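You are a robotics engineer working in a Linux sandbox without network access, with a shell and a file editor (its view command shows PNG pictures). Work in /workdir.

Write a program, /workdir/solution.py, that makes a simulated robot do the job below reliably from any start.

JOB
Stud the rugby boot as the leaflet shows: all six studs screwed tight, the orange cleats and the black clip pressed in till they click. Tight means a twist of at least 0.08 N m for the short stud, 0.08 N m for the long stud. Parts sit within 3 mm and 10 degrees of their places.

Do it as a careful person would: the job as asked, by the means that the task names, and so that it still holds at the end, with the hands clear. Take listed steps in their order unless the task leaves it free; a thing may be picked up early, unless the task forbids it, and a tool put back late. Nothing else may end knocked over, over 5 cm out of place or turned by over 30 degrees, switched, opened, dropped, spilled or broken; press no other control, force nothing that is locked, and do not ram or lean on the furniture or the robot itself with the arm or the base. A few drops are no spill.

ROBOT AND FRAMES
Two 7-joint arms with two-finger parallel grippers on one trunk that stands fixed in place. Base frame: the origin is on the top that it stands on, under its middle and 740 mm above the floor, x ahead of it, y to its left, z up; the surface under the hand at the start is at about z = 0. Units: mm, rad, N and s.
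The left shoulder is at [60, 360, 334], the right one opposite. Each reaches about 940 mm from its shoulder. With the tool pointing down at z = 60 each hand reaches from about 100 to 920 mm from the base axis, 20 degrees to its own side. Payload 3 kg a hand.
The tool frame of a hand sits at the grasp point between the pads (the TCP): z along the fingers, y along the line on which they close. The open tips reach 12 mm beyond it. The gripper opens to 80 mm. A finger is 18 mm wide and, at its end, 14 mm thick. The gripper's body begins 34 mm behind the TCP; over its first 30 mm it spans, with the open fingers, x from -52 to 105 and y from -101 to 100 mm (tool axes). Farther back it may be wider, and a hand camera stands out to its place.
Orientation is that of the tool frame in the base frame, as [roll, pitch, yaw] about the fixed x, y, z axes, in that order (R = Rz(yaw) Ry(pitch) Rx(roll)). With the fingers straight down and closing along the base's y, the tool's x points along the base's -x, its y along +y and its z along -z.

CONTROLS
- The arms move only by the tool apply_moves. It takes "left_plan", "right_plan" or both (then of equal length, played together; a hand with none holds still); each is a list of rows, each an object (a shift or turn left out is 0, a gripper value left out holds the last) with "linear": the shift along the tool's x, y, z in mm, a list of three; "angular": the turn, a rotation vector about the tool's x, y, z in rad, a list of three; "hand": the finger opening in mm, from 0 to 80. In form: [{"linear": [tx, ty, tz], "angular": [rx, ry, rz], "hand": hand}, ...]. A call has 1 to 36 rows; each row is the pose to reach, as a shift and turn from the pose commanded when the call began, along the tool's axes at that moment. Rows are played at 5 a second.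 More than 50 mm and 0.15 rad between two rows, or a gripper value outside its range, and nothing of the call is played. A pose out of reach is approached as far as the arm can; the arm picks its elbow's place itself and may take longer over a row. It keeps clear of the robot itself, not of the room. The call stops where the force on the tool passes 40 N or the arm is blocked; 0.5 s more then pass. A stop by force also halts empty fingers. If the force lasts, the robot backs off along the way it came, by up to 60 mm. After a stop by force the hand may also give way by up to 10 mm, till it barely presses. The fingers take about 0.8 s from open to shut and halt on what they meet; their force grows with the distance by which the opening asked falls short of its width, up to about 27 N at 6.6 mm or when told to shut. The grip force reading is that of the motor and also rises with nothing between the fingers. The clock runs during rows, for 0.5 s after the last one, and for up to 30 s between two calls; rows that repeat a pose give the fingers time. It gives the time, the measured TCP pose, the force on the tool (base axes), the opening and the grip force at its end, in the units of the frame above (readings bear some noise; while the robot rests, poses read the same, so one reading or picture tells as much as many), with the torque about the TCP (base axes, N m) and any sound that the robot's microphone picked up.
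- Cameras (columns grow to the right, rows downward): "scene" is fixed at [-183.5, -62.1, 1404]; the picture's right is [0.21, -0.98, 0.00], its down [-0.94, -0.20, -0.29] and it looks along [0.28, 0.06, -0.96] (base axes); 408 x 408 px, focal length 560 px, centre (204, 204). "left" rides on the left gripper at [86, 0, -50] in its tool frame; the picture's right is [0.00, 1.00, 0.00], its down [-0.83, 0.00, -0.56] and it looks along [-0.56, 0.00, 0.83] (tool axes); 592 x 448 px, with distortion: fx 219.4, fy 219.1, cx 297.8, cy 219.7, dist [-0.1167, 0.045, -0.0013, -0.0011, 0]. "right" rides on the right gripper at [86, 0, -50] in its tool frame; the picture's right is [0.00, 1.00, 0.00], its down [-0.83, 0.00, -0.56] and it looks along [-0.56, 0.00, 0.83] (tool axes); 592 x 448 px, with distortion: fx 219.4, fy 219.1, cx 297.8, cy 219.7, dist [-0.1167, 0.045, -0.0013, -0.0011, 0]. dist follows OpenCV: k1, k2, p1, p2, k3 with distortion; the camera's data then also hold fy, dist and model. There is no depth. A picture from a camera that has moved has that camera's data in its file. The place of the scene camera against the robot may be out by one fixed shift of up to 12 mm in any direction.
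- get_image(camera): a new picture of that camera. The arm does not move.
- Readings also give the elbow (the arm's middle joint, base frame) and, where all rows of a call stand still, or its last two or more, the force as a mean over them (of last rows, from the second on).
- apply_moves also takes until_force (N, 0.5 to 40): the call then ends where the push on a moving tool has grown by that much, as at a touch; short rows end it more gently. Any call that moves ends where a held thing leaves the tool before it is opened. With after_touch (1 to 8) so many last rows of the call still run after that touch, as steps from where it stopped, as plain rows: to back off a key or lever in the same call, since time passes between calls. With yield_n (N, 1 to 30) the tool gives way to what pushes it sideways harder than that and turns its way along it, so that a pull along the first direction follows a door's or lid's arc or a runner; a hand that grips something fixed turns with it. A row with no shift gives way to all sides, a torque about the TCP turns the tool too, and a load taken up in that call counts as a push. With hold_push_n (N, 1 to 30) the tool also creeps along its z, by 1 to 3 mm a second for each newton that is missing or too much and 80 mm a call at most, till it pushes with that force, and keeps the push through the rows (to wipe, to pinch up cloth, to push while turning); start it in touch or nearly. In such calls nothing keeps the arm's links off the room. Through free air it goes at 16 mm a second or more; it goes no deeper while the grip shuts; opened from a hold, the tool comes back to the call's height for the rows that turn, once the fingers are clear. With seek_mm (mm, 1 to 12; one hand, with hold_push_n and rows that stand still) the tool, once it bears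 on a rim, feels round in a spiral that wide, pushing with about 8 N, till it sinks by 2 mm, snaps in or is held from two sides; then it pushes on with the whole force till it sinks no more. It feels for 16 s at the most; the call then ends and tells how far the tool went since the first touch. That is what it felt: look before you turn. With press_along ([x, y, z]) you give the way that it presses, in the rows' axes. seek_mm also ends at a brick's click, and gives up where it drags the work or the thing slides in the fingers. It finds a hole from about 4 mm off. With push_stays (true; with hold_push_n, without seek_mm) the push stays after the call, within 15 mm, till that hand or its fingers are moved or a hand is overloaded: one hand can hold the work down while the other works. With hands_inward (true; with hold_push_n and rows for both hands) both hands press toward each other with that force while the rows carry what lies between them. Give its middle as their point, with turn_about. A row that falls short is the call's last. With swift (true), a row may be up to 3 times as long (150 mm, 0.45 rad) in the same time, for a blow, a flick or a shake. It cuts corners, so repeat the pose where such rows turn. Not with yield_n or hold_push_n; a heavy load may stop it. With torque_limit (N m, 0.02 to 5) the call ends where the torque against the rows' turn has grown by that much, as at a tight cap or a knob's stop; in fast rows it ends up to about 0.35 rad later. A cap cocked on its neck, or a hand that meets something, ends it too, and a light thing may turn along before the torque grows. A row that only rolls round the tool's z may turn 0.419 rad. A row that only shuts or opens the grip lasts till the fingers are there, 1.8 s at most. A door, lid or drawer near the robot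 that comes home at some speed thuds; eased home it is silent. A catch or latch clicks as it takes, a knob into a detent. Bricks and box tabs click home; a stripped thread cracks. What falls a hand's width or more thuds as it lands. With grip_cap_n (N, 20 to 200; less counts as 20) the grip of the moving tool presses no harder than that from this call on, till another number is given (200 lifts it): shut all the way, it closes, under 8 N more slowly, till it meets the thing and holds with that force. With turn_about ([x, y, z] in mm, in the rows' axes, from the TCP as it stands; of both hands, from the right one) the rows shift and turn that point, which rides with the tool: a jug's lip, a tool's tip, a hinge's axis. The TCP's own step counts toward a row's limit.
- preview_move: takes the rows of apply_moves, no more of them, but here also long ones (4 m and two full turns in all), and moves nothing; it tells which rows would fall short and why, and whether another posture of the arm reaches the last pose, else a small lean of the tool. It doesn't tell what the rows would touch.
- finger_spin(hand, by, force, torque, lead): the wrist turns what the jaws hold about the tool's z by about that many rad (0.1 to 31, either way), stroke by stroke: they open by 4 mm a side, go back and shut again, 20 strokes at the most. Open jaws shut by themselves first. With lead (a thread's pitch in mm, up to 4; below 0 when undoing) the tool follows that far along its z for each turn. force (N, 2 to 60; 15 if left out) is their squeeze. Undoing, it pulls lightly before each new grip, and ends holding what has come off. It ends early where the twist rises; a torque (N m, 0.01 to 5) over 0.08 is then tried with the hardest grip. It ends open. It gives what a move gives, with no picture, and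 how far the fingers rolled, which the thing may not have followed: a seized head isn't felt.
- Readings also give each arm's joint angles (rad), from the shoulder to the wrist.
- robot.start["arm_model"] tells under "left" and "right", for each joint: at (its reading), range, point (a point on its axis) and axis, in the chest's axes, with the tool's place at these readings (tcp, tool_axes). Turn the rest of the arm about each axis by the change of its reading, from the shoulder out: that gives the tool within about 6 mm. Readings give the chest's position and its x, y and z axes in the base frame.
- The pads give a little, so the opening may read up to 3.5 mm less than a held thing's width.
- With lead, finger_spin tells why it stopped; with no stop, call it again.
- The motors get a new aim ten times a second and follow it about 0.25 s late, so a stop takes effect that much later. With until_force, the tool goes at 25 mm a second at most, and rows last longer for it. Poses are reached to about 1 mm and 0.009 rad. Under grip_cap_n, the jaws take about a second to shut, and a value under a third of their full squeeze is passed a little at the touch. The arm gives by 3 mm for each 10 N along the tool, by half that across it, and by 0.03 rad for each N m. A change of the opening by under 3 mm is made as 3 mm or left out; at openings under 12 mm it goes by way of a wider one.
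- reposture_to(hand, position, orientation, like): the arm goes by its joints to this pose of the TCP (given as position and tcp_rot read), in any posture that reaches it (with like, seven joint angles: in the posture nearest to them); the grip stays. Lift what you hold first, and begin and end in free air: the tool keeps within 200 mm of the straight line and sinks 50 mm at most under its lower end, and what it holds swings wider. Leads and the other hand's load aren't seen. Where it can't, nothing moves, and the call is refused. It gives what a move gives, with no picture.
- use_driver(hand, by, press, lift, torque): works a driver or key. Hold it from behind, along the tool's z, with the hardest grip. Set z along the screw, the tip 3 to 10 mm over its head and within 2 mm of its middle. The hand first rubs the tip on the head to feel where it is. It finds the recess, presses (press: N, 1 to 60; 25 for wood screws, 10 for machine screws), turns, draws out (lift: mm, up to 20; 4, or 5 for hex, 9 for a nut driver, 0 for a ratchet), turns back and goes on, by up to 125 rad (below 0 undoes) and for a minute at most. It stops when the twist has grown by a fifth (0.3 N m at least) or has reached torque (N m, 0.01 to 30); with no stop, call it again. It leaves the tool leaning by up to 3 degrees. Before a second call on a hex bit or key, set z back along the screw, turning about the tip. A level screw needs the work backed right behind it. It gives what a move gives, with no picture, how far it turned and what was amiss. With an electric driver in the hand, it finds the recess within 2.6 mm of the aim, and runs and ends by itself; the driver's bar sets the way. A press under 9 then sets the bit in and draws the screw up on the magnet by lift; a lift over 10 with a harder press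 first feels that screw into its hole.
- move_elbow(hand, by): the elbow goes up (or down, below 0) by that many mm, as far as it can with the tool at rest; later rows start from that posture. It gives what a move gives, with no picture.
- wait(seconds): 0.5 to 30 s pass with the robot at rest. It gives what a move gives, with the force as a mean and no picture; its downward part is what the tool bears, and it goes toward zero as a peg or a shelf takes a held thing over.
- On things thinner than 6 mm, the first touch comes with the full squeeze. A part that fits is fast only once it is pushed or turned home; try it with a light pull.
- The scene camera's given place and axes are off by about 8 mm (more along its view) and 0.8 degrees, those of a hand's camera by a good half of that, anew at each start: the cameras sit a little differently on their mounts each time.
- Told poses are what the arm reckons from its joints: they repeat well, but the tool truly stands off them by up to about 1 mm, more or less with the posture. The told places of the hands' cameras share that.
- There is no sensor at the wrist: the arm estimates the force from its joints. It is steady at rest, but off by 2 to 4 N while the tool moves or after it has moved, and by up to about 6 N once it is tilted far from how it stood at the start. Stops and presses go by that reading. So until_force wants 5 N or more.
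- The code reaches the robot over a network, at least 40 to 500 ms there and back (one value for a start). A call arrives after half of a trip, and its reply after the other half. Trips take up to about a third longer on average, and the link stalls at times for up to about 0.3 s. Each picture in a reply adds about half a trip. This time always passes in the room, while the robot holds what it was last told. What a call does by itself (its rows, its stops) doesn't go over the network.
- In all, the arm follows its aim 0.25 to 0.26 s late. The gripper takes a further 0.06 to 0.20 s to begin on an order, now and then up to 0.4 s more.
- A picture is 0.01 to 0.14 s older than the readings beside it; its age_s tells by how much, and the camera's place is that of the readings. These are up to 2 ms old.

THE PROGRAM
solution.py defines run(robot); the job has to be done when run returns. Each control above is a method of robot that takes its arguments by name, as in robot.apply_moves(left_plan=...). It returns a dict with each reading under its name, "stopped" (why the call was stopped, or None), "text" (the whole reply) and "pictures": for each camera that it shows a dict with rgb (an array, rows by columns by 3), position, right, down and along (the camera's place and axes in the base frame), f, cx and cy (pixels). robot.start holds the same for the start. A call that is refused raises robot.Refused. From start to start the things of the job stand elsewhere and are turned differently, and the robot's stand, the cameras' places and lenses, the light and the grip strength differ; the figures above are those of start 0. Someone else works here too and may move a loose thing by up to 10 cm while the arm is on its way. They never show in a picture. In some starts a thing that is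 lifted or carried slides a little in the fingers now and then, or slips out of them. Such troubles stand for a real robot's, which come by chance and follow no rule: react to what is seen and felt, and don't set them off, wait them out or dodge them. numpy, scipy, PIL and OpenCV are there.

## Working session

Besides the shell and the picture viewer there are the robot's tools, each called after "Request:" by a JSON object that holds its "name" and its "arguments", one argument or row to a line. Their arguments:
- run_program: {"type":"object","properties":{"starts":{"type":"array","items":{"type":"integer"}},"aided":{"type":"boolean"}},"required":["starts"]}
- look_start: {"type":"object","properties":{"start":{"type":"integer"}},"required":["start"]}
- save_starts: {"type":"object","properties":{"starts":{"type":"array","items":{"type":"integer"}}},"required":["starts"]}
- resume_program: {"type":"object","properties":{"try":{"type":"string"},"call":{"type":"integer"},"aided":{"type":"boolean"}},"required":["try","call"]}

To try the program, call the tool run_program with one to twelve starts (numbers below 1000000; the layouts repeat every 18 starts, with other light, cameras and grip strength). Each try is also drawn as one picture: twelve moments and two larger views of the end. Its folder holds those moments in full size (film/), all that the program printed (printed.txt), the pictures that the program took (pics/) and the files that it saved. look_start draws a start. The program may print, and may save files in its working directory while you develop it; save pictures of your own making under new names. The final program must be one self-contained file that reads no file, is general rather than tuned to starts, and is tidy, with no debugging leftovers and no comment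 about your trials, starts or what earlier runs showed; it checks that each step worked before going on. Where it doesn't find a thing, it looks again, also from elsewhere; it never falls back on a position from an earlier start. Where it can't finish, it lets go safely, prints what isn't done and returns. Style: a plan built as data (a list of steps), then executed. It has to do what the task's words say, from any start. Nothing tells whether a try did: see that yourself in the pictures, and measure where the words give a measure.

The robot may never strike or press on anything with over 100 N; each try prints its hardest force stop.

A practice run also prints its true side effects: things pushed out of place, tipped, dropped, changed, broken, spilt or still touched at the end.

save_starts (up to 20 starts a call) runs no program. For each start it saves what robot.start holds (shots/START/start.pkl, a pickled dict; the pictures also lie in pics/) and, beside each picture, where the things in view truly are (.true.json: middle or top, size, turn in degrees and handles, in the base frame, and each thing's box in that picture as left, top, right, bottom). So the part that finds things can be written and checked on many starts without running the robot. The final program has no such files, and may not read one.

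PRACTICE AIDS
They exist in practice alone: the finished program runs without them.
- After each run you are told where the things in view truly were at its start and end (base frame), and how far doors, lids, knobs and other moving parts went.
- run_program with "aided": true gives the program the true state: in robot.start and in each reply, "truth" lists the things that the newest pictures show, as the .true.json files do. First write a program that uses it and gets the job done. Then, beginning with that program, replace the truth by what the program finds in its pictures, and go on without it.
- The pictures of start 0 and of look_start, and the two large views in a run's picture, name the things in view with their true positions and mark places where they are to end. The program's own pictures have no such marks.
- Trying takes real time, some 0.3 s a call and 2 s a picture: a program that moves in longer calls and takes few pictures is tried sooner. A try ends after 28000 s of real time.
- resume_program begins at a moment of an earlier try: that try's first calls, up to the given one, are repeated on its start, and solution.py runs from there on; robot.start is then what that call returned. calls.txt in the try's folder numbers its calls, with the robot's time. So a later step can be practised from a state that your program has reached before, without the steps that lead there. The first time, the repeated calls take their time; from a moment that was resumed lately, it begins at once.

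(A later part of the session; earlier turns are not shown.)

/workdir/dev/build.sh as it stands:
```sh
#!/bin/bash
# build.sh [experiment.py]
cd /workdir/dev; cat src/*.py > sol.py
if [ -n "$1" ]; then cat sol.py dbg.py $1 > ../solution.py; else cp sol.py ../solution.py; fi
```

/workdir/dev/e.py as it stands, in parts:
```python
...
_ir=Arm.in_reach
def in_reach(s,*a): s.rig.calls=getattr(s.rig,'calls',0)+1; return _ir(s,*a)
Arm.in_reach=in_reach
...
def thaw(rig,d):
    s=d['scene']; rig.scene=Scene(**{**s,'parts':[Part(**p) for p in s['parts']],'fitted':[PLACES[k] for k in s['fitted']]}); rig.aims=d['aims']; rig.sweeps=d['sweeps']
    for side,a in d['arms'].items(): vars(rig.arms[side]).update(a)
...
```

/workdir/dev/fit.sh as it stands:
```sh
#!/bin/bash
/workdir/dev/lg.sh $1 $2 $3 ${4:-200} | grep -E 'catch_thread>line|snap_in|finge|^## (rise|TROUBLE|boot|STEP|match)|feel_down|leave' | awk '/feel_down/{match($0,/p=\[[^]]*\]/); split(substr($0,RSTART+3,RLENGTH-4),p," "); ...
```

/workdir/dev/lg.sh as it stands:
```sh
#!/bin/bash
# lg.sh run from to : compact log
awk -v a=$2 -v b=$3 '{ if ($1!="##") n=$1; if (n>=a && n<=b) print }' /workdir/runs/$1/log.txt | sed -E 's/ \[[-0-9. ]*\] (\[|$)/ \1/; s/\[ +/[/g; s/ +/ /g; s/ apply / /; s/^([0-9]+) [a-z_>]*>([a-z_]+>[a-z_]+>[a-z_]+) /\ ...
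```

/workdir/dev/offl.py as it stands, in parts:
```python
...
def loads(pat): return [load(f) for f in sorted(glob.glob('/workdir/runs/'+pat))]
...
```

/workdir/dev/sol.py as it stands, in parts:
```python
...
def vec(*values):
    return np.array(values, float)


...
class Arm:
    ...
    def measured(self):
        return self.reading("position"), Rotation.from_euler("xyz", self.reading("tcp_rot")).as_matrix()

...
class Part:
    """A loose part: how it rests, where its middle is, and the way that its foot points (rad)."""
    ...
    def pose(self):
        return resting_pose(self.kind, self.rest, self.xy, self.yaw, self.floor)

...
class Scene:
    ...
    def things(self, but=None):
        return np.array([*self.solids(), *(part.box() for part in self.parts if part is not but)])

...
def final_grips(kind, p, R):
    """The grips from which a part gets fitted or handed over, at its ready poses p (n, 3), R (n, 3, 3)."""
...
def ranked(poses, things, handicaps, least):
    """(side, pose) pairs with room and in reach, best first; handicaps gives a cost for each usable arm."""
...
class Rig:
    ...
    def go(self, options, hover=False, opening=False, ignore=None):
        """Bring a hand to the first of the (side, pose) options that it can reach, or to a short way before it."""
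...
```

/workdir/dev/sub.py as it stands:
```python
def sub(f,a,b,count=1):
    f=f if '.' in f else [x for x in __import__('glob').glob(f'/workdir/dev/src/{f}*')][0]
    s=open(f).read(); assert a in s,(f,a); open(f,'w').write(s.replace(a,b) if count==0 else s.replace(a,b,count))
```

View /workdir/runs/021_start22/film.png

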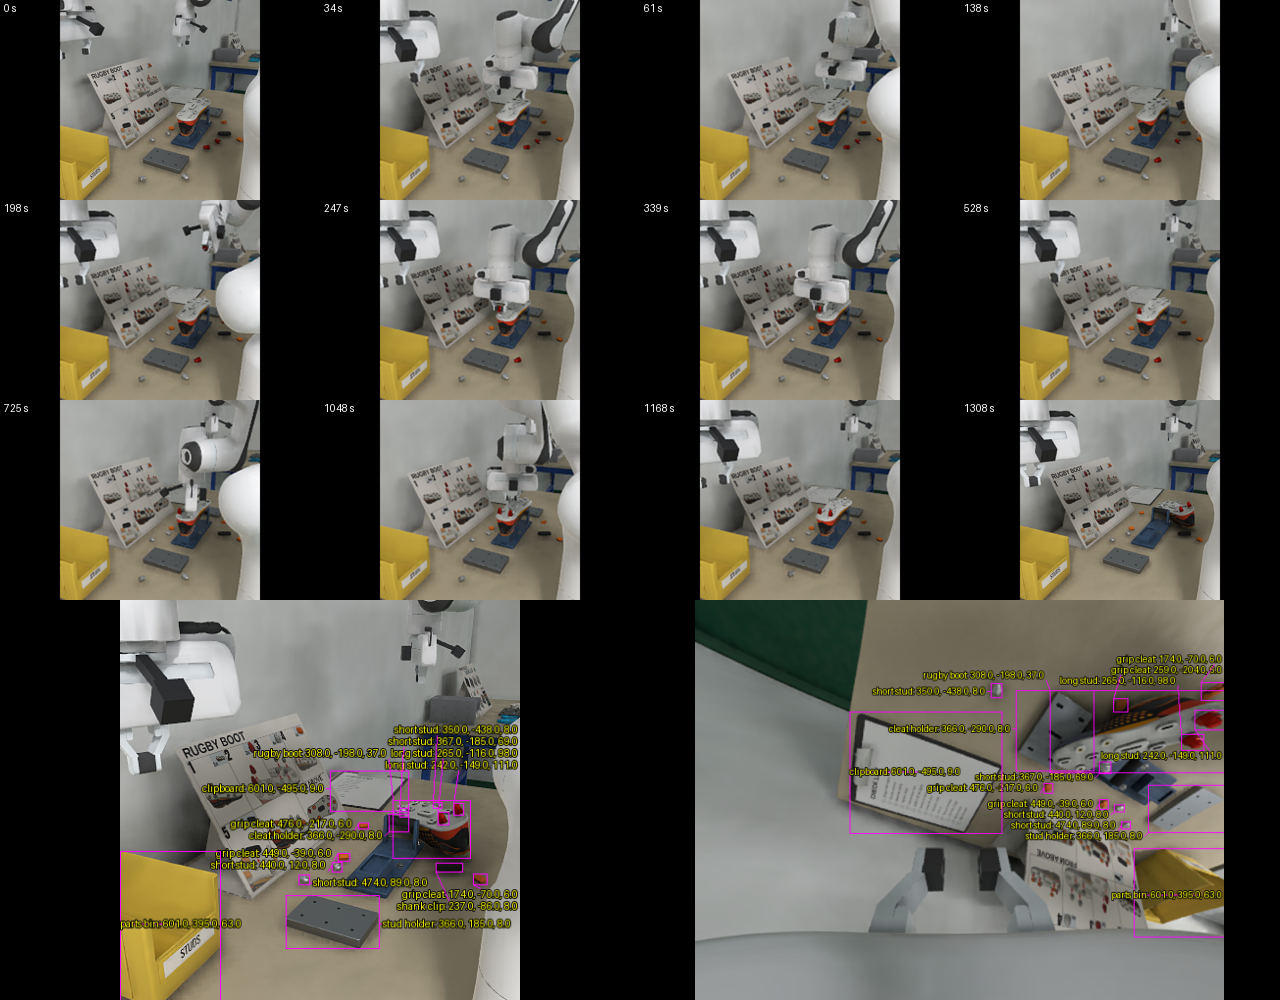

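```bash
cd /workdir/runs; /workdir/dev/lg.sh 021_start22 721 742 330 | cut -c1-330; grep -n -B7 -A3 "2 mm short" 021_start22/log.txt | cut -c1-210; /workdir/dev/fit.sh 021_start38 66 520 120 | grep -v -E "match|boot" | head -60
```

```text
721 insert>catch_thread>line L p=[322.8 -76.7 143.6] gap=14.5 F=[-1.9 1.2 2.2] t=1278.2 
722 catch_thread>look>line L p=[322.8 -76.7 143.6] gap=14.5 F=[-1.7 0.9 2.1] t=1279.0 
724 insert>catch_thread>line L p=[322.9 -76.2 145.9] gap=14.5 F=[-0.4 1.6 -6. ] t=1280.3 
725 catch_thread>look>line L p=[323. -76.4 146.1] gap=14.5 F=[-0.4 1.6 -6.4] t=1281.2 
## rise 2.0
727 insert>catch_thread>line L p=[323.7 -76.3 147.5] gap=14.5 F=[-0.4 1.8 -7. ] t=1283.8 
729 look_at_place>travel>reach L p=[320.3 -119.4 195.8] gap=14.9 F=[0.6 0.7 -9.1] t=1285.0 
730 look_at_place>look>line L p=[319.5 -119.8 195.2] gap=14.5 F=[-0.3 0.3 -10.7] t=1285.8 
## boot [345.71 -59.28 123. -0. -0. 10.8 ] 1 long st [249.0, -36.0, 123.0] y-46.0 t33 [106.0, 141.0] | long st [283.0, -15.0, 108.0] y-50.0 t33 [90.0, 126.0] | short s [368.0, -93.0, 160.0] y-49.0 t33 [144.0, 176.0] | short s [320.0, -120.0, 186.0] y-93.0 t33 [172.0, 201.0] | rugby b [322.0, -118.0, 115.0] y-48.0 t33 [9.0, 221.0
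733 look_at_place>travel>reach L p=[318.1 -150.3 215.2] gap=14.5 F=[0.5 -0.1 -10.7] t=1287.1 
734 look_at_place>look>line L p=[318.3 -149.9 215.2] gap=14.5 F=[0.3 0.1 -10.2] t=1287.9 
## boot [335.08 -44.12 123. -0. 0. 5.76] 1 long st [252.0, -67.0, 138.0] y-47.0 t35 [120.0, 156.0] | long st [286.0, -47.0, 123.0] y-51.0 t35 [105.0, 141.0] | short s [368.0, -124.0, 180.0] y-50.0 t35 [164.0, 196.0] | short s [319.0, -150.0, 206.0] y-94.0 t35 [192.0, 221.0] | rugby b [323.0, -150.0, 135.0] y-49.0 t35 [25.0, 245.
737 look_at_place>travel>reach L p=[319.3 -134.1 244.8] gap=14.5 F=[1.1 1.1 -8.7] t=1289.2 
738 look_at_place>look>line L p=[319.2 -134.6 245.2] gap=14.5 F=[0.7 1.1 -8.6] t=1290.0 
## boot [342.63 -73.18 123.11 0.06 -0.01 3.53] 0 long st [254.0, -53.0, 166.0] y-47.0 t36 [148.0, 184.0] | long st [288.0, -33.0, 151.0] y-51.0 t36 [133.0, 168.0] | short s [370.0, -110.0, 210.0] y-50.0 t36 [194.0, 226.0] | short s [320.0, -135.0, 236.0] y-94.0 t36 [221.0, 250.0] | rugby b [325.0, -137.0, 165.0] y-49.0 t36 [54.0
## TROUBLE the place for the short stud does not show
741 let_go>go>reach L p=[262.7 -168.3 163. ] gap=14.9 F=[0.9 0.8 -3.7] t=1292.9 ['stopped in row 9 (left hand): the force on the tool passed its limit at 42 N (the readings are from ']
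## TROUBLE the L hand stopped 126 mm short on its way (stopped in row 9 (left hand): the force on the tool passed its limit at 42 N (the readings are from after the stop); the commanded pose is now the measured one)
283-## match 1 long stud lying [273.5 140.5] y-127 f0 s1.96 l0.72 true lying d[0.5 1.5] dy-1
284-342 apply relocate>go>grip>line right p=[325.1 189.4  65.3] gap=39.9 F=[-1.5  0.4 -2.2] t=563.7 [ 0.71  0.74  0.43  1.75 -0.26  0.96  0.48] 
285-344 apply free_up>relocate>go>reach right p=[272.3 139.6  53.1] gap=39.9 F=[ 0.4  0.8 -1. ] t=568.6 [ 0.48  0.62  0.66  2.17 -0.82  0.61 -1.  ] 
286-345 apply pick>confirm>look>line right p=[272.6 139.4  53.1] gap=39.9 F=[ 0.4  0.7 -1.6] t=570.3 [ 0.48  0.62  0.66  2.17 -0.82  0.61 -1.  ] 
287-## match 1 long stud lying [273.9 140.5] y-123 f0 s2.01 l2.02 true lying d[0.9 1.5] dy3
288-347 apply free_up>relocate>pick>line right p=[273.9 139.8  32.7] gap=39.9 F=[-0.9 -0.1 -1. ] t=571.7 [ 0.51  0.67  0.61  2.15 -0.87  0.59 -0.97] 
289-348 apply relocate>pick>settle>line right p=[273.3 139.1  13.1] gap=39.9 F=[-1.   1.2 -1.9] t=573.3 [ 0.54  0.71  0.58  2.13 -0.91  0.56 -0.94] ['stopped in row 1 (right hand): the force on the tool passed 
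290:## TROUBLE the right hand stopped 2 mm short (stopped in row 1 (right hand): the force on the tool passed its limit at 40 N (the readings are from after the stop); the commanded pose is now the measured one
291-349 apply free_up>relocate>pick>line right p=[273.2 141.1  54.7] gap=39.9 F=[-0.2 -0.1 -3. ] t=574.1 [ 0.48  0.62  0.66  2.17 -0.82  0.61 -1.  ] 
292-350 apply inspect>go>grip>line right p=[273.3 141.   54.3] gap=79.9 F=[-0.4 -0.1 -2.6] t=575.6 [ 0.48  0.62  0.66  2.17 -0.82  0.61 -1.  ] 
293-352 apply fetch>inspect>go>reach right p=[193.6 173.6  87.6] gap=79.9 F=[-0.5  0.8 -2.5] t=577.0 [ 0.53  0.59  0.77  2.18 -0.71  0.64 -0.94] 
--
642-747 apply carry_out>let_go>go>reach left p=[ 245.4 -193.1  157.6] gap=14.9 F=[ 1.5 -0.8 -3.9] t=1297.1 [ 1.24  0.31  0.    2.17 -0.01  0.56  0.98] ['stopped in row 3 (left hand): the force on the tool passe
643-## TROUBLE the left hand stopped 115 mm short on its way (stopped in row 3 (left hand): the force on the tool passed its limit at 43 N (the readings are from after the stop); the commanded pose is now the m
644-## END screw in short stud 2 False
645-## STEP take the hands clear
646-749 apply clear_hands>let_go>go>reach left p=[ 237.  -193.1  144.2] gap=0.0 F=[-1.4  2.8 -3.1] t=1298.4 [ 1.26  0.34 -0.    2.17 -0.02  0.55  1.08] ['heard: thud', 'stopped in row 2 (left hand): the force o
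647-## TROUBLE the left hand stopped 99 mm short on its way (stopped in row 2 (left hand): the force on the tool passed its limit at 46 N (the readings are from after the stop); the commanded pose is now the me
648-751 apply carry_out>clear_hands>retire>reach left p=[459.1 445.3 331.2] gap=0.0 F=[ 1.3  0.1 -1.3] t=1303.9 [ 0.44 -0.52 -0.61  2.51 -0.31  1.09 -0.41] 
649:## TROUBLE the left hand stopped 42 mm short on its way (None)
650-753 apply carry_out>clear_hands>retire>reach left p=[430.5 475.5 340.4] gap=0.0 F=[ 1.8 -1.1 -0.8] t=1305.0 [ 0.37 -0.61 -0.61  2.54 -0.36  1.15 -0.45] 
651-754 repos carry_out>carry_out>clear_hands>retire left p=[430.2 474.8 339.7] gap=0.0 F=[-0.1  0.7 -0.5] t=1307.6 [-0.28 -0.5  -0.02  2.55 -0.01  1.09 -0.74] 
652-## END take the hands clear True
   feel 141.5:0.1 140.5:-1.5 140.:0.3 138.7:1.1
143 ct L p=[378.9 46.8 139. ] gap=15.0 F=[0.9 -2. -0.4]
146 ct L p=[378.8 47. 144.1] gap=15.0 F=[0.4 -2.4 0.5]
## rise 1.5
149 ct L p=[379. 46.9 142.5] gap=15.0 F=[0.6 -2.3 -0.4]
   feel 141.3:-0.8 140.3:-0.7 139.3:-1. 138.3:-1.3 138.4:-1.3 137.2:-0.6 136.7:0.6 136.6:2.2
164 ct L p=[378.7 48.9 136.5] gap=15.0 F=[-0.2 -3.7 2.3]
167 ct L p=[378.6 48.6 140. ] gap=15.0 F=[0.8 -1.3 -1.2]
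## rise 1.5
170 ct L p=[378.7 48.7 141.4] gap=15.0 F=[2.2 0.7 -0.4]
   feel 141.1:-2.3 140.3:-1. 140.3:-1. 139.3:-1.1 138.:-0.1 137.:0.1 137.:0.1 136.3:0.3
185 ct L p=[378.3 45.9 135.7] gap=15.0 F=[1.8 -3.4 -1.4]
188 ct L p=[378.2 45.7 139.3] gap=15.0 F=[2.8 -2.8 -6.5]
## rise 4.0
191 ct L p=[378.8 46.5 136. ] gap=15.0 F=[2.5 2.7 -1.2]
192 finge screw_in L p=[380.7 48. 133.5] gap=25.2 F=[0.4 -1.4 -0.1] t=340.4 ['fingers rolled: 17.104
193 finge screw_in L p=[380. 48.2 133. ] gap=25.2 F=[0.1 -2. -0.1] t=399.9 ['fingers rolled: 15.708'
194 finge screw_in L p=[380. 48. 132.3] gap=25.2 F=[0.7 -2.6 -0.1] t=432.5 ['fingers rolled: 3.229',
195 screw_in>leave>line L p=[380. 48. 132.3] gap=25.2 F=[0.8 -2.6 0.1]
196 screw_in>leave>line L p=[380.3 48. 182.4] gap=25.2 F=[0.9 -1.3 0. ]
## STEP screw in long stud 2
   feel 141.2:-1.4 141.2:-1.5 139.9:-1.2 139.2:-1. 138.3:-0.4 138.2:1.5
351 ct R p=[336.4 49.2 138.1] gap=15.0 F=[0.6 -1.4 0.3]
354 ct R p=[336.2 49.5 140.7] gap=15.0 F=[1.6 -3.1 -4.7]
## rise 2.5
357 ct R p=[336.3 49.4 141.2] gap=15.0 F=[-0.4 -2.4 -5.6]
   feel 141.:-0.5 141.:-0.5 139.9:-0.6 138.9:-0.2 138.8:2.5
369 ct R p=[336.5 47.7 138.8] gap=15.0 F=[1.5 0.4 2.2]
372 ct R p=[336.4 47.2 142.6] gap=15.0 F=[0.8 0.5 -0.9]
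## rise 1.0
375 ct R p=[336.8 47.4 142.1] gap=15.0 F=[-0.4 -0.5 -1.7]
   feel 141.:-1.2 141.1:-1.2 139.9:-1.4 139.:-1.4 138.8:1. 138.8:0.9 138.6:3.
386 ct R p=[337.4 50.8 138.6] gap=15.0 F=[-0.9 -1.1 4.5]
389 ct R p=[336.5 49.9 141.4] gap=15.0 F=[1.6 -0.5 -1.6]
## rise 0.0
392 ct R p=[336.5 50.2 141.9] gap=15.0 F=[0.6 -0.1 -1.3]
   feel 141.5:-0.2 140.4:-0.8 139.:-5.3 138.6:-2.5
407 ct R p=[332.3 50.1 138.4] gap=15.0 F=[2.6 -1.1 -3.4]
410 ct R p=[332.1 50. 140.4] gap=15.0 F=[2.5 -4.1 -9.6]
## rise 1.5
413 ct R p=[332. 51.7 142.2] gap=15.0 F=[0.3 -1.7 0. ]
   feel 141.8:-0.5 141.1:-0.5 139.7:-0.6 139.8:-0.5 138.7:-0.4 138.6:2.4
426 ct R p=[334.5 50.9 138.3] gap=15.0 F=[0.4 -1.1 1.9]
429 ct R p=[334. 49.9 141. ] gap=15.0 F=[0. -3.2 -5.9]
## rise 2.0
432 ct R p=[334.1 50.5 143. ] gap=15.0 F=[0.6 -0.2 -1.9]
   feel 141.5:-1.1 141.5:-1.1 140.4:-0.7 139.4:-0.6 139.3:1.8
444 ct R p=[333. 49.1 138.6] gap=15.0 F=[-0.2 2.8 -1.1]
447 ct R p=[332.8 48.3 141.3] gap=15.0 F=[-0.2 2.3 -4.9]
## rise 2.5
450 ct R p=[333.6 47.7 142.3] gap=15.0 F=[1.2 -0.1 -2.5]
   feel 142.1:-1. 141.2:-1.4 139.9:-1. 139.3:0. 139.3:2.2
466 ct R p=[334.2 53.1 139.1] gap=15.0 F=[1.1 0.5 2.5]
469 ct R p=[333.7 52.8 142.9] gap=15.0 F=[1.5 -0.2 -1. ]
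## rise 1.0
472 ct R p=[333.7 53.1 142.7] gap=15.0 F=[0.7 -0.9 -0.7]
   feel 141.:-1.3 141.:-1.4 140.1:-1.5 138.8:-3.3 138.7:-2.9 138.7:1.2
482 ct R p=[332.4 49. 138.5] gap=15.0 F=[1.7 2.8 1.6]
485 ct R p=[332.2 48. 140.4] gap=15.0 F=[2.3 1.2 -6. ]
## rise 2.5
```

```bash
cd /workdir/runs; sed -n '289p;293,312p' 021_start22/log.txt | cut -c1-250 | sed -E 's/ +/ /g'; grep -n "^348 \|^349 " 021_start22/calls.txt;  /workdir/dev/lg.sh 021_start27 66 200 150 | grep -E "##|reach" | head -50
```

```text
348 apply relocate>pick>settle>line right p=[273.3 139.1 13.1] gap=39.9 F=[-1. 1.2 -1.9] t=573.3 [ 0.54 0.71 0.58 2.13 -0.91 0.56 -0.94] ['stopped in row 1 (right hand): the force on the tool passed its limit at 40 N (the readings are from']
352 apply fetch>inspect>go>reach right p=[193.6 173.6 87.6] gap=79.9 F=[-0.5 0.8 -2.5] t=577.0 [ 0.53 0.59 0.77 2.18 -0.71 0.64 -0.94] 
353 apply fetch>inspect>look>line right p=[193.9 173.5 87.3] gap=79.9 F=[-0.3 0.5 -2.9] t=577.8 [ 0.52 0.59 0.77 2.18 -0.71 0.64 -0.95] 
## match 1 long stud lying [273.5 140.1] y-124 f0 s1.99 l0.63 true lying d[0.5 1.1] dy2
355 apply relocate>go>grip>line right p=[193.9 173.5 87.2] gap=39.9 F=[-0.3 0.4 -2.6] t=580.8 [ 0.53 0.59 0.77 2.18 -0.71 0.64 -0.95] 
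357 apply free_up>relocate>go>reach right p=[272.6 139.7 53.8] gap=39.9 F=[-1.1 -0.2 -0.9] t=582.4 [ 0.46 0.63 0.67 2.18 -0.86 0.6 -1.16] 
358 apply pick>confirm>look>line right p=[272.4 139.9 54. ] gap=39.9 F=[-1.2 -0.2 -1. ] t=584.4 [ 0.46 0.63 0.67 2.18 -0.86 0.6 -1.16] 
## match 1 long stud lying [274.3 140.5] y-122 f0 s1.98 l1.98 true lying d[1.3 1.5] dy4
360 apply free_up>relocate>pick>line right p=[273.5 140.7 34.4] gap=39.9 F=[-0.5 -0.5 -2.4] t=585.6 [ 0.49 0.67 0.63 2.15 -0.9 0.58 -1.13] 
361 apply relocate>pick>settle>line right p=[273.2 141. 13.8] gap=39.9 F=[-1. 0.4 -1.8] t=587.0 [ 0.52 0.72 0.59 2.13 -0.95 0.56 -1.1 ] 
362 apply relocate>pick>settle>line right p=[273.3 141. 14.1] gap=39.9 F=[-1.1 0.1 -1.9] t=587.8 [ 0.52 0.72 0.59 2.13 -0.95 0.56 -1.1 ] 
363 apply relocate>pick>settle>line right p=[274. 140.1 15. ] gap=39.9 F=[-1.2 -0.2 -1.8] t=588.6 [ 0.52 0.72 0.6 2.13 -0.93 0.56 -1.11] 
364 apply relocate>pick>settle>line right p=[273.4 140.9 14. ] gap=39.9 F=[-1.5 -0.2 -2.6] t=589.3 [ 0.52 0.72 0.59 2.13 -0.95 0.56 -1.1 ] 
365 apply relocate>pick>grip>line right p=[273.4 140.9 13.9] gap=24.4 F=[-1.4 -0.1 -2.5] t=590.3 [ 0.52 0.72 0.59 2.13 -0.95 0.56 -1.1 ] 
366 apply free_up>relocate>pick>line right p=[273.1 141. 54. ] gap=24.4 F=[-0.8 1. -2.9] t=591.7 [ 0.46 0.63 0.67 2.17 -0.86 0.6 -1.16] 
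368 apply free_up>relocate>go>reach right p=[225.4 150.7 56.1] gap=24.4 F=[-0.7 0. -1.1] t=592.9 [ 0.52 0.62 0.7 2.2 -0.88 0.6 -1.13] 
369 apply free_up>relocate>set_down>line right p=[224.7 151.7 30. ] gap=24.4 F=[-1.5 0.3 -1.3] t=593.9 [ 0.57 0.68 0.64 2.17 -0.93 0.57 -1.09] 
370 apply free_up>relocate>set_down>line right p=[225.2 151.6 15.9] gap=24.4 F=[-1. 1.4 -1.6] t=595.2 [ 0.59 0.71 0.61 2.15 -0.96 0.56 -1.07] 
371 apply relocate>set_down>grip>line right p=[225.1 151.6 16. ] gap=37.6 F=[-1. 1.3 -1.5] t=596.2 [ 0.59 0.71 0.61 2.15 -0.96 0.56 -1.07] 
372 apply free_up>relocate>set_down>line right p=[224.9 151.1 55.6] gap=37.6 F=[ 0.8 -0.2 -2.5] t=597.4 [ 0.52 0.62 0.69 2.2 -0.87 0.6 -1.13] 
373 apply inspect>go>grip>line right p=[224.7 151.3 55.4] gap=79.9 F=[ 0.9 -0.2 -2.3] t=598.9 [ 0.53 0.62 0.69 2.2 -0.87 0.6 -1.13] 
348:348 573.3 s apply_moves
349:349 574.1 s apply_moves
68 use>retire>reach L p=[429.3 474.2 340.1] gap=80.0 F=[-0.1 -1. -0.1] t=109.1 
70 inspect>go>reach R p=[485.2 132.2 233.9] gap=80.0 F=[-0.3 0.5 0. ] t=113.9 
71 inspect>go>reach R p=[293.4 321.8 70.5] gap=80.0 F=[-2.3 0.2 0.2] t=116.6 
## match 1 long stud lying [223.6 321.5] y-167 f0 s2.06 l0.69 true lying d[0.6 -1.5] dy1
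82 go>retire>reach R p=[558.5 -217.2 287. ] gap=30.1 F=[-0.1 0.4 -0.2] t=126.7 
83 go>retire>reach R p=[429. -474.3 339.4] gap=30.1 F=[-0.3 -0.4 -1.1] t=129.3 
86 relocate>go>reach R p=[434.9 131.4 237.7] gap=30.1 F=[-0.5 -0.9 0.5] t=134.4 
87 relocate>go>reach R p=[216.6 321.4 58. ] gap=30.1 F=[-0.8 1.1 0.6] t=138.2 
## match 1 long stud lying [224. 321.9] y-168 f0 s2.69 l2.67 true lying d[1. -1.1] dy-0
98 relocate>go>reach R p=[270.5 346.4 57.2] gap=16.8 F=[-1.2 -0.6 -0.3] t=149.2 
105 inspect>go>reach R p=[274.5 278.8 67.2] gap=79.9 F=[1. -0.4 -1.2] t=157.9 
## match 1 long stud lying [276.5 349.7] y-142 f0 s1.78 l0.49 true lying d[0.5 -1.3] dy-2
117 relocate>go>reach R p=[271.6 345.3 54.3] gap=29.9 F=[0.2 -0.9 0.1] t=167.0 
## match 1 long stud lying [276.5 350.5] y-141 f0 s2.48 l2.47 true lying d[0.5 -0.5] dy-1
128 relocate>go>reach R p=[169.3 122.3 56.4] gap=16.8 F=[-1.7 -0.8 -0.4] t=179.3 
135 inspect>go>reach R p=[142.3 44.4 87.5] gap=80.0 F=[-0.7 -1.6 -2.1] t=187.5 
## match 1 long stud lying [174.2 122.6] y-158 f0 s1.97 l0.50 true lying d[0.2 -0.4] dy1
144 relocate>go>reach R p=[168.8 120.3 54. ] gap=30.9 F=[1. -1.3 -2.6] t=195.7 
## match 1 long stud lying [174.6 123. ] y-160 f0 s2.46 l2.42 true lying d[0.6 0. ] dy-1
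152 relocate>go>reach R p=[293.4 348.3 55.6] gap=16.7 F=[1.2 -0.6 -0.6] t=205.7 
159 inspect>go>reach R p=[267. 270.3 87.2] gap=80.0 F=[2.3 0.1 -1.2] t=213.8 
## match 1 long stud lying [299.9 349.1] y-158 f0 s2.15 l0.78 true lying d[0.9 -0.9] dy2
171 relocate>go>reach R p=[293.7 346.8 54.2] gap=30.4 F=[-0.1 -0.6 -1.9] t=222.5 
## match 1 long stud lying [299.5 349.5] y-160 f0 s2.55 l2.52 true lying d[0.5 -0.5] dy0
182 relocate>go>reach R p=[167.7 123.1 55.1] gap=16.7 F=[0.9 -1.7 -0.3] t=234.7 
189 inspect>go>reach R p=[140.6 46.3 87.2] gap=79.9 F=[-0.6 -0.3 0. ] t=242.7 
## match 1 long stud lying [174.9 124.1] y-158 f0 s1.93 l0.46 true lying d[0.9 -0.9] dy1
198 relocate>go>reach R p=[167.7 122.5 53.9] gap=30.0 F=[-0.6 0.5 -1.2] t=251.4 
## match 1 long stud lying [174.9 124.5] y-160 f0 s2.42 l2.40 true lying d[0.9 -0.5] dy-1
```

```bash
cd /workdir/runs; /workdir/dev/fit.sh 021_start38 1108 1420 260 | grep -v -E "^## match" | sed -E 's/long st[^|]*\|//g' | head -50; grep -E "^## (TROUBLE|match)" 021_start38/log.txt | cut -c1-120 | tail -42
```

```text
## boot [341.22 -45.1 121.97 2.33 -3.11 -19.49] 7   short s [357.0, -122.0, 187.0] y-101.0 t1 [176.0, 199.0] | rugby b [340.0, -45.0, 78.0] y-101.0 t2 
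   feel 147.3:-1.4 146.1:-0.2 146.1:-0.4 145.3:-0.2 143.9:-0.2 143.8:0.3 143.5:1.7
1246 ct L p=[366.3 -81.4 143. ] gap=15.0 F=[-1.1 -2.4 3.6]
1249 ct L p=[366. -81.5 145.2] gap=15.0 F=[-0.3 -1. -7.3]
## rise 2.5
1252 ct L p=[366.8 -81.8 147. ] gap=15.0 F=[0.9 -2.3 -3.9]
   feel 147.9:-6.5 147.6:-4.2 147.6:-4.2 146.7:-3.5
1263 ct L p=[365.8 -80.1 145.6] gap=15.0 F=[0. -2.9 -3.3]
1266 ct L p=[365.4 -79.4 149.5] gap=15.0 F=[-0.8 -2.6 -8.4]
## rise 4.0
1269 ct L p=[365.8 -81. 148. ] gap=15.0 F=[1.7 -5.9 -2.7]
1270 finge screw_in L p=[366.5 -83.5 145.8] gap=24.8 F=[1.5 0. -1.5] t=2000.3 ['fingers rolled: 17.104', 'strokes: 6']
1271 finge screw_in L p=[365.6 -83.5 143.5] gap=24.8 F=[1.6 -0.5 -0.9] t=2077.1 ['fingers rolled: 18.553', 'strokes: 8', 'stopped: the twist at the wrist rose to the torque asked for']
1272 screw_in>leave>line L p=[365.6 -83.5 143.5] gap=24.8 F=[1.6 -0.5 -0.9]
1273 screw_in>leave>line L p=[365.9 -82.9 194. ] gap=24.8 F=[1.2 -0.5 -3.3]
## boot [341.86 -48.18 122.08 1.51 -2.46 -19.24] 6   short s [365.0, -84.0, 132.0] y-100.0 t2 [121.0, 144.0] | rugby b [341.0, -48.0, 79.0] y-101.0 t2 
## TROUBLE the short stud did not come tight
## boot [340.3 -48.28 123.12 1.35 -2.58 -19.19] 7   short s [376.0, -37.0, 188.0] y-100.0 t1 [177.0, 200.0] | short s [365.0, -84.0, 132.0] y-100.0 t2 
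## TROUBLE the place for the short stud does not show
## boot [341.88 -48.41 122.36 1.68 -2.54 -19.35] 6   short s [356.0, -127.0, 189.0] y-102.0 t1 [177.0, 200.0] | short s [365.0, -84.0, 132.0] y-100.0 t
## TROUBLE the place for the short stud does not show
## match 2 long stud upright [198.7   1.6] y-77 f0 s2.03 l0.72 true upright d[-0.3  0.6] dy-2
## match 3 long stud upright [199.1   1.6] y-78 f0 s2.18 l0.93 true upright d[0.1 0.6] dy-3
## match 1 long stud upright [199.5  -1.2] y-74 f0 s2.76 l2.78 true upright d[ 0.5 -2.2] dy1
## match 1 long stud lying [197.4 121.2] y52 f0 s2.20 l0.94 true lying d[-0.6  0.2] dy180
## match 1 long stud lying [196.6 120.8] y52 f0 s2.56 l2.56 true lying d[-1.4 -0.2] dy180
## match 1 short stud lying [331.2 100.9] y-135 f0 s1.35 l0.57 true lying d[ 1.2 -0.1] dy0
## match 1 short stud lying [330.4 102.1] y-135 f0 s1.53 l1.53 true lying d[0.4 1.1] dy0
## match 1 short stud upright [213.6 136.6] y-126 f0 s0.94 l0.14 true lying d[2.6 0.6] dy36
## match 2 short stud leaning [213.6 135.4] y105 f0 s0.72 l0.02 true lying d[ 2.6 -0.6] dy-93
## match 3 short stud upright [213.6 136.2] y-125 f0 s0.72 l0.06 true lying d[2.6 0.2] dy37
## match 1 short stud lying [456.9 133.2] y-130 f0 s1.55 l0.57 true lying d[-0.1  1.2] dy0
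## match 1 short stud lying [456.9 132.8] y-130 f0 s1.66 l1.66 true lying d[-0.1  0.8] dy0
## match 1 short stud lying [400.4 300.9] y-140 f0 s1.52 l0.37 true lying d[-0.6  0.9] dy1
## match 1 short stud lying [401.2 300.5] y-142 f0 s1.34 l1.31 true lying d[0.2 0.5] dy-1
## TROUBLE the short stud did not come tight
## match 1 short stud lying [265.1   8.5] y72 f0 s1.61 l0.77 true lying d[1.1 0.5] dy1
## match 1 short stud lying [264.3   8.9] y72 f0 s1.32 l1.31 true lying d[0.3 0.9] dy1
## match 1 short stud lying [150.1 -73.3] y18 f0 s1.56 l0.57 true lying d[ 1.1 -0.3] dy-1
## match 1 short stud lying [151.3 -72.5] y18 f0 s1.20 l1.20 true lying d[2.3 0.5] dy-1
## TROUBLE the place for the short stud does not show
## match 1 short stud lying [211.2 137.2] y-163 f0 s1.63 l0.55 true lying d[0.2 1.2] dy-1
## match 1 short stud lying [212.  136.8] y-163 f0 s1.24 l1.24 true lying d[1.  0.8] dy-1
## TROUBLE the place for the short stud does not show
## match 1 short stud upright [ 474.  -149.9] y-75 f0 s1.35 l0.41 true upright d[-0.   1.1] dy61
## match 2 short stud upright [ 474.  -149.9] y46 f0 s1.30 l0.51 true upright d[-0.   1.1] dy-178
## match 3 short stud upright [ 474.  -149.9] y-72 f0 s1.20 l0.58 true upright d[-0.   1.1] dy64
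## match 1 short stud upright [ 474.  -147.5] y-75 f0 s1.30 l1.30 true upright d[-0.   3.5] dy61
## match 1 short stud lying [ 335.6 -398.2] y119 f0 s1.08 l0.18 true lying d[ 1.6 -0.2] dy-1
## match 1 short stud lying [ 335.6 -397.4] y119 f0 s1.26 l1.25 true lying d[1.6 0.6] dy-1
## TROUBLE the place for the short stud does not show
## match 1 short stud lying [499.7 129.7] y-8 f0 s1.28 l0.44 true lying d[1.7 0.7] dy1
## match 1 short stud lying [498.9 130.1] y-12 f0 s1.09 l1.10 true lying d[0.9 1.1] dy-3
## match 1 short stud lying [376.7 302.4] y-23 f0 s1.62 l0.53 true lying d[-0.3  1.4] dy-1
## match 1 short stud lying [375.9 302.4] y-23 f0 s1.57 l1.57 true lying d[-1.1  1.4] dy-1
## TROUBLE the place for the short stud does not show
## match 1 short stud upright [ 475.6 -147.5] y166 f0 s1.40 l0.47 true upright d[-0.4  0.5] dy121
## match 2 short stud upright [ 475.6 -147.9] y105 f0 s1.29 l0.56 true upright d[-0.4  0.1] dy60
## match 3 short stud upright [ 475.6 -147.5] y45 f0 s1.25 l0.65 true upright d[-0.4  0.5] dy0
## match 1 short stud upright [ 478.  -147.5] y44 f0 s1.43 l1.41 true upright d[2.  0.5] dy-1
## match 1 short stud lying [ 395.4 -397.4] y-20 f0 s1.75 l0.62 true lying d[-0.6  0.6] dy2
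## match 1 short stud lying [ 395.4 -397. ] y-22 f0 s1.47 l1.47 true lying d[-0.6  1. ] dy-0
## TROUBLE the place for the short stud does not show
```

```bash
cd /workdir/dev
python - <<'E'
from sub import sub
sub('log.py','''def in_reach(s,*a): s.rig.calls=getattr(s.rig,'calls',0)+1; return _ir(s,*a)''','''def in_reach(s,p,R):
    s.rig.calls=getattr(s.rig,'calls',0)+1; rb=s.rig.robot
    class P:
        def preview_move(_,**k): P.r=rb.preview_move(**k); return P.r
    s.rig.robot=P()
    try: ok=_ir(s,p,R)
    finally: s.rig.robot=rb
    if not ok:
        with open('log.txt','a') as f: print('## preview',s.rig.calls,s.side,p[-1],P.r['text'].replace('\\n',' ')[:600],file=f)
    return ok''')
E
cat > res.sh <<'E'
#!/bin/bash
# res.sh statefile body.py : build a solution that starts from a frozen state
cd /workdir/dev; python - "$1" > e_state.py <<'P'
import sys; print('STATE=',open(sys.argv[1],'rb').read())
P
cat >> e_state.py <<'P'
def resumed(robot,calls=0):
    global RIG
    rig=RIG=Rig(robot); thaw(rig,pickle.loads(STATE)); rig.calls=calls
    for a in rig.arms.values(): a.p,a.R=a.measured()
    return rig
P
cat log.py e_full.py e_state.py $2 > e.py; ./build.sh e.py
E
chmod +x res.sh; cat > e_r.py <<'E'
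def run(robot):
    rig=resumed(robot,106); S=rig.scene; S.leaflet=(vec(474,0,0),np.eye(3)); rig.arms['right'].opening=80
    for xy,yaw in (((276.5,349.7),-142),((174.2,122.6),-158)):
        part=Part('long stud','lying',vec(*xy),np.radians(yaw)); g=final_grips(part.kind,*(v[None] for v in part.pose()))
        o=list(ranked(g,S.things(part),{'left':0,'right':1},6)); print([(s,p.p) for s,p in o])
        print(rig.go(o,hover=True,opening=True,ignore=part)[0])
    print(''.join(l for l in open('log.txt') if l.startswith('##')))
E
./res.sh ../runs/021_start27/state_0066.state e_r.py; sed -n 104,118p ../runs/021_start27/calls.txt
```

```text
104 155.7 s preview_move
105 157.9 s apply_moves
106 158.7 s apply_moves
107 158.8 s get_image
108 161.8 s apply_moves
109 162.0 s preview_move
110 162.1 s preview_move
111 162.3 s preview_move
112 164.2 s apply_moves
113 164.4 s preview_move
114 164.6 s preview_move
115 164.7 s preview_move
116 164.9 s preview_move
117 167.0 s apply_moves
118 168.3 s apply_moves
```

Request:
{"name": "resume_program", "arguments": {
  "try": "021_start27",
  "call": 106
}}

```text
start 27: the program ran to its end; ended at 161 s after 7 calls; force stops 0; side effects: none; picture: runs/022_start27/film.png
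truly, at the start (base frame, mm): long stud middle [391.0, 340.0, 8.0], turned 118.0 degrees; long stud middle [223.0, 323.0, 8.0], turned 102.0 degrees; short stud middle [389.0, 7.0, 8.0], turned 5.0 degrees; short stud middle [183.0, 51.0, 8.0], turned 171.0 degrees; short stud middle [455.0, 259.0, 8.0], turned 33.0 degrees; short stud middle [222.0, 151.0, 8.0], turned 153.0 degrees; grip cleat middle [390.0, -50.0, 6.0], turned -164.0 degrees; grip cleat middle [441.0, -116.0, 6.0], turned 41.0 degrees; grip cleat middle [119.0, -217.0, 6.0], turned 96.0 degrees; grip cleat middle [194.0, -91.0, 6.0], turned -102.0 degrees; shank clip middle [179.0, -14.0, 8.0], turned -16.0 degrees; leaflet middle [573.0, 0.0, 133.0], turned -90.0 degrees; parts bin middle [551.0, 445.0, 63.0], turned -87.0 degrees; rugby boot middle [306.0, 0.0, 79.0], turned -90.0 degrees; stud holder middle [316.0, 235.0, 8.0], turned -90.0 degrees
truly, at the end (base frame, mm): long stud middle [391.0, 340.0, 8.0], turned 118.0 degrees; long stud middle [276.0, 351.0, 8.0], turned 130.0 degrees; short stud middle [389.0, 7.0, 8.0], turned 5.0 degrees; short stud middle [183.0, 51.0, 8.0], turned 171.0 degrees; short stud middle [455.0, 259.0, 8.0], turned 33.0 degrees; short stud middle [222.0, 151.0, 8.0], turned 153.0 degrees; grip cleat middle [390.0, -50.0, 6.0], turned -164.0 degrees; grip cleat middle [441.0, -116.0, 6.0], turned 41.0 degrees; grip cleat middle [119.0, -217.0, 6.0], turned 96.0 degrees; grip cleat middle [194.0, -91.0, 6.0], turned -102.0 degrees; shank clip middle [179.0, -14.0, 8.0], turned -16.0 degrees; stud holder middle [316.0, 235.0, 8.0], turned -90.0 degrees; rugby boot middle [306.0, 0.0, 79.0], turned -90.0 degrees; parts bin middle [551.0, 445.0, 63.0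], turned -87.0 degrees; leaflet middle [573.0, 0.0, 133.0], turned -90.0 degrees
[('right', array([260.23, 336.99,  14.2 ]))]
None
[('right', array([155.05, 114.86,  14.2 ]))]
None
## preview 108 right [260.23 336.99  14.2 ] right hand would fall short: row 24, 25, 26, 27, 28, 29, 30, 31, 32 (row 24: joint 7 at its end (1 is at the shoulder); short by 1.0 mm and 2.251 rad; another posture of the arm reaches the last pose)
## preview 109 right [260.23 336.99  14.2 ] right hand would fall short: row 28, 29, 30, 31, 32, 33, 34, 35, 36 (row 28: joint 7 at its end (1 is at the shoulder); short by 2.0 mm and 2.251 rad; another posture of the arm reaches the last pose)
## preview 110 right [260.23 336.99  14.2 ] right hand would fall short: row 28, 29, 30, 31, 32, 33, 34, 35, 36 (row 28: joint 7 at its end (1 is at the shoulder); short by 2.0 mm and 2.251 rad; another posture of the arm reaches the last pose)
## preview 111 right [155.05 114.86  14.2 ] right hand would fall short: row 22, 23, 24, 25, 26, 27, 28, 29, 30, 31, 32, 33, 34, 35, 36 (row 22: joint 2, 7 at its end (1 is at the shoulder); short by 2.0 mm and 2.025 rad; another posture of the arm reaches the last pose)
## preview 112 right [155.05 114.86  14.2 ] right hand would fall short: row 22, 23, 24, 25, 26, 27, 28, 29, 30, 31, 32, 33, 34, 35, 36 (row 22: joint 2, 7 at its end (1 is at the shoulder); short by 2.0 mm and 2.025 rad; another posture of the arm reaches the last pose)
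## preview 113 right [155.05 114.86  14.2 ] right hand would fall short: row 22, 23, 24, 25, 26, 27, 28, 29, 30, 31, 32, 33, 34, 35, 36 (row 22: joint 7 at its end (1 is at the shoulder); short by 3.0 mm and 1.972 rad; another posture of the arm reaches the last pose)
```

```bash
cd /workdir/runs; grep -E "^(71|87|98|105|117|135|159) " 021_start27/log.txt | cut -c1-220 | sed -E 's/ +/ /g'; cat */log.txt | grep -E "^[0-9]+ apply" | sed -E 's/.*t=[0-9.]+ \[([^]]*)\].*/\1/' | awk 'NF==7{a=$3<0?-$3:$3; h[int(a*5)]++; g[int(($7+4)*2)]++} END{for(k in h) print "q3",k/5,h[k]; for(k in g) print "q7",k/2-4,g[k]}' | sort -k1,1 -k2,2n | tr '\n' ';'
```

```text
71 apply fetch>inspect>go>reach right p=[293.4 321.8 70.5] gap=80.0 F=[-2.3 0.2 0.2] t=116.6 [ 0.87 0.98 0.45 1.33 -0.17 0.99 1.25] 
87 apply free_up>relocate>go>reach right p=[216.6 321.4 58. ] gap=30.1 F=[-0.8 1.1 0.6] t=138.2 [ 0.62 1.21 0.97 1.41 -0.82 1.1 -1.7 ] 
98 apply free_up>relocate>go>reach right p=[270.5 346.4 57.2] gap=16.8 F=[-1.2 -0.6 -0.3] t=149.2 [ 0.76 1.32 0.95 1.02 -0.83 1.34 -2.29] 
105 apply fetch>inspect>go>reach right p=[274.5 278.8 67.2] gap=79.9 F=[ 1. -0.4 -1.2] t=157.9 [ 0.31 1.13 1.03 1.79 -1.29 0.75 -2.78] 
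117 apply free_up>relocate>go>reach right p=[271.6 345.3 54.3] gap=29.9 F=[ 0.2 -0.9 0.1] t=167.0 [ 0.67 1.23 0.93 1.28 -1.01 1.11 -2.1 ] 
135 apply fetch>inspect>go>reach right p=[142.3 44.4 87.5] gap=80.0 F=[-0.7 -1.6 -2.1] t=187.5 [-0.09 0.69 1.27 2.58 -1.18 0.72 -2.15] 
159 apply fetch>inspect>go>reach right p=[267. 270.3 87.2] gap=80.0 F=[ 2.3 0.1 -1.2] t=213.8 [ 0.42 1.05 1.02 1.68 -1.04 1.03 -2.52] 
q3 0 903;q3 0.2 951;q3 0.4 720;q3 0.6 1167;q3 0.8 397;q3 1 164;q3 1.2 29;q3 1.4 2;q3 1.8 14;q3 2 38;q3 2.2 48;q3 2.4 21;q3 2.6 15;q7 -3.5 36;q7 -3 295;q7 -2.5 307;q7 -2 932;q7 -1.5 325;q7 -1 1015;q7 -0.5 274;q7 0 594;q7 0.5 407;q7 1 155;q7 1.5 101;q7 2 28;
```

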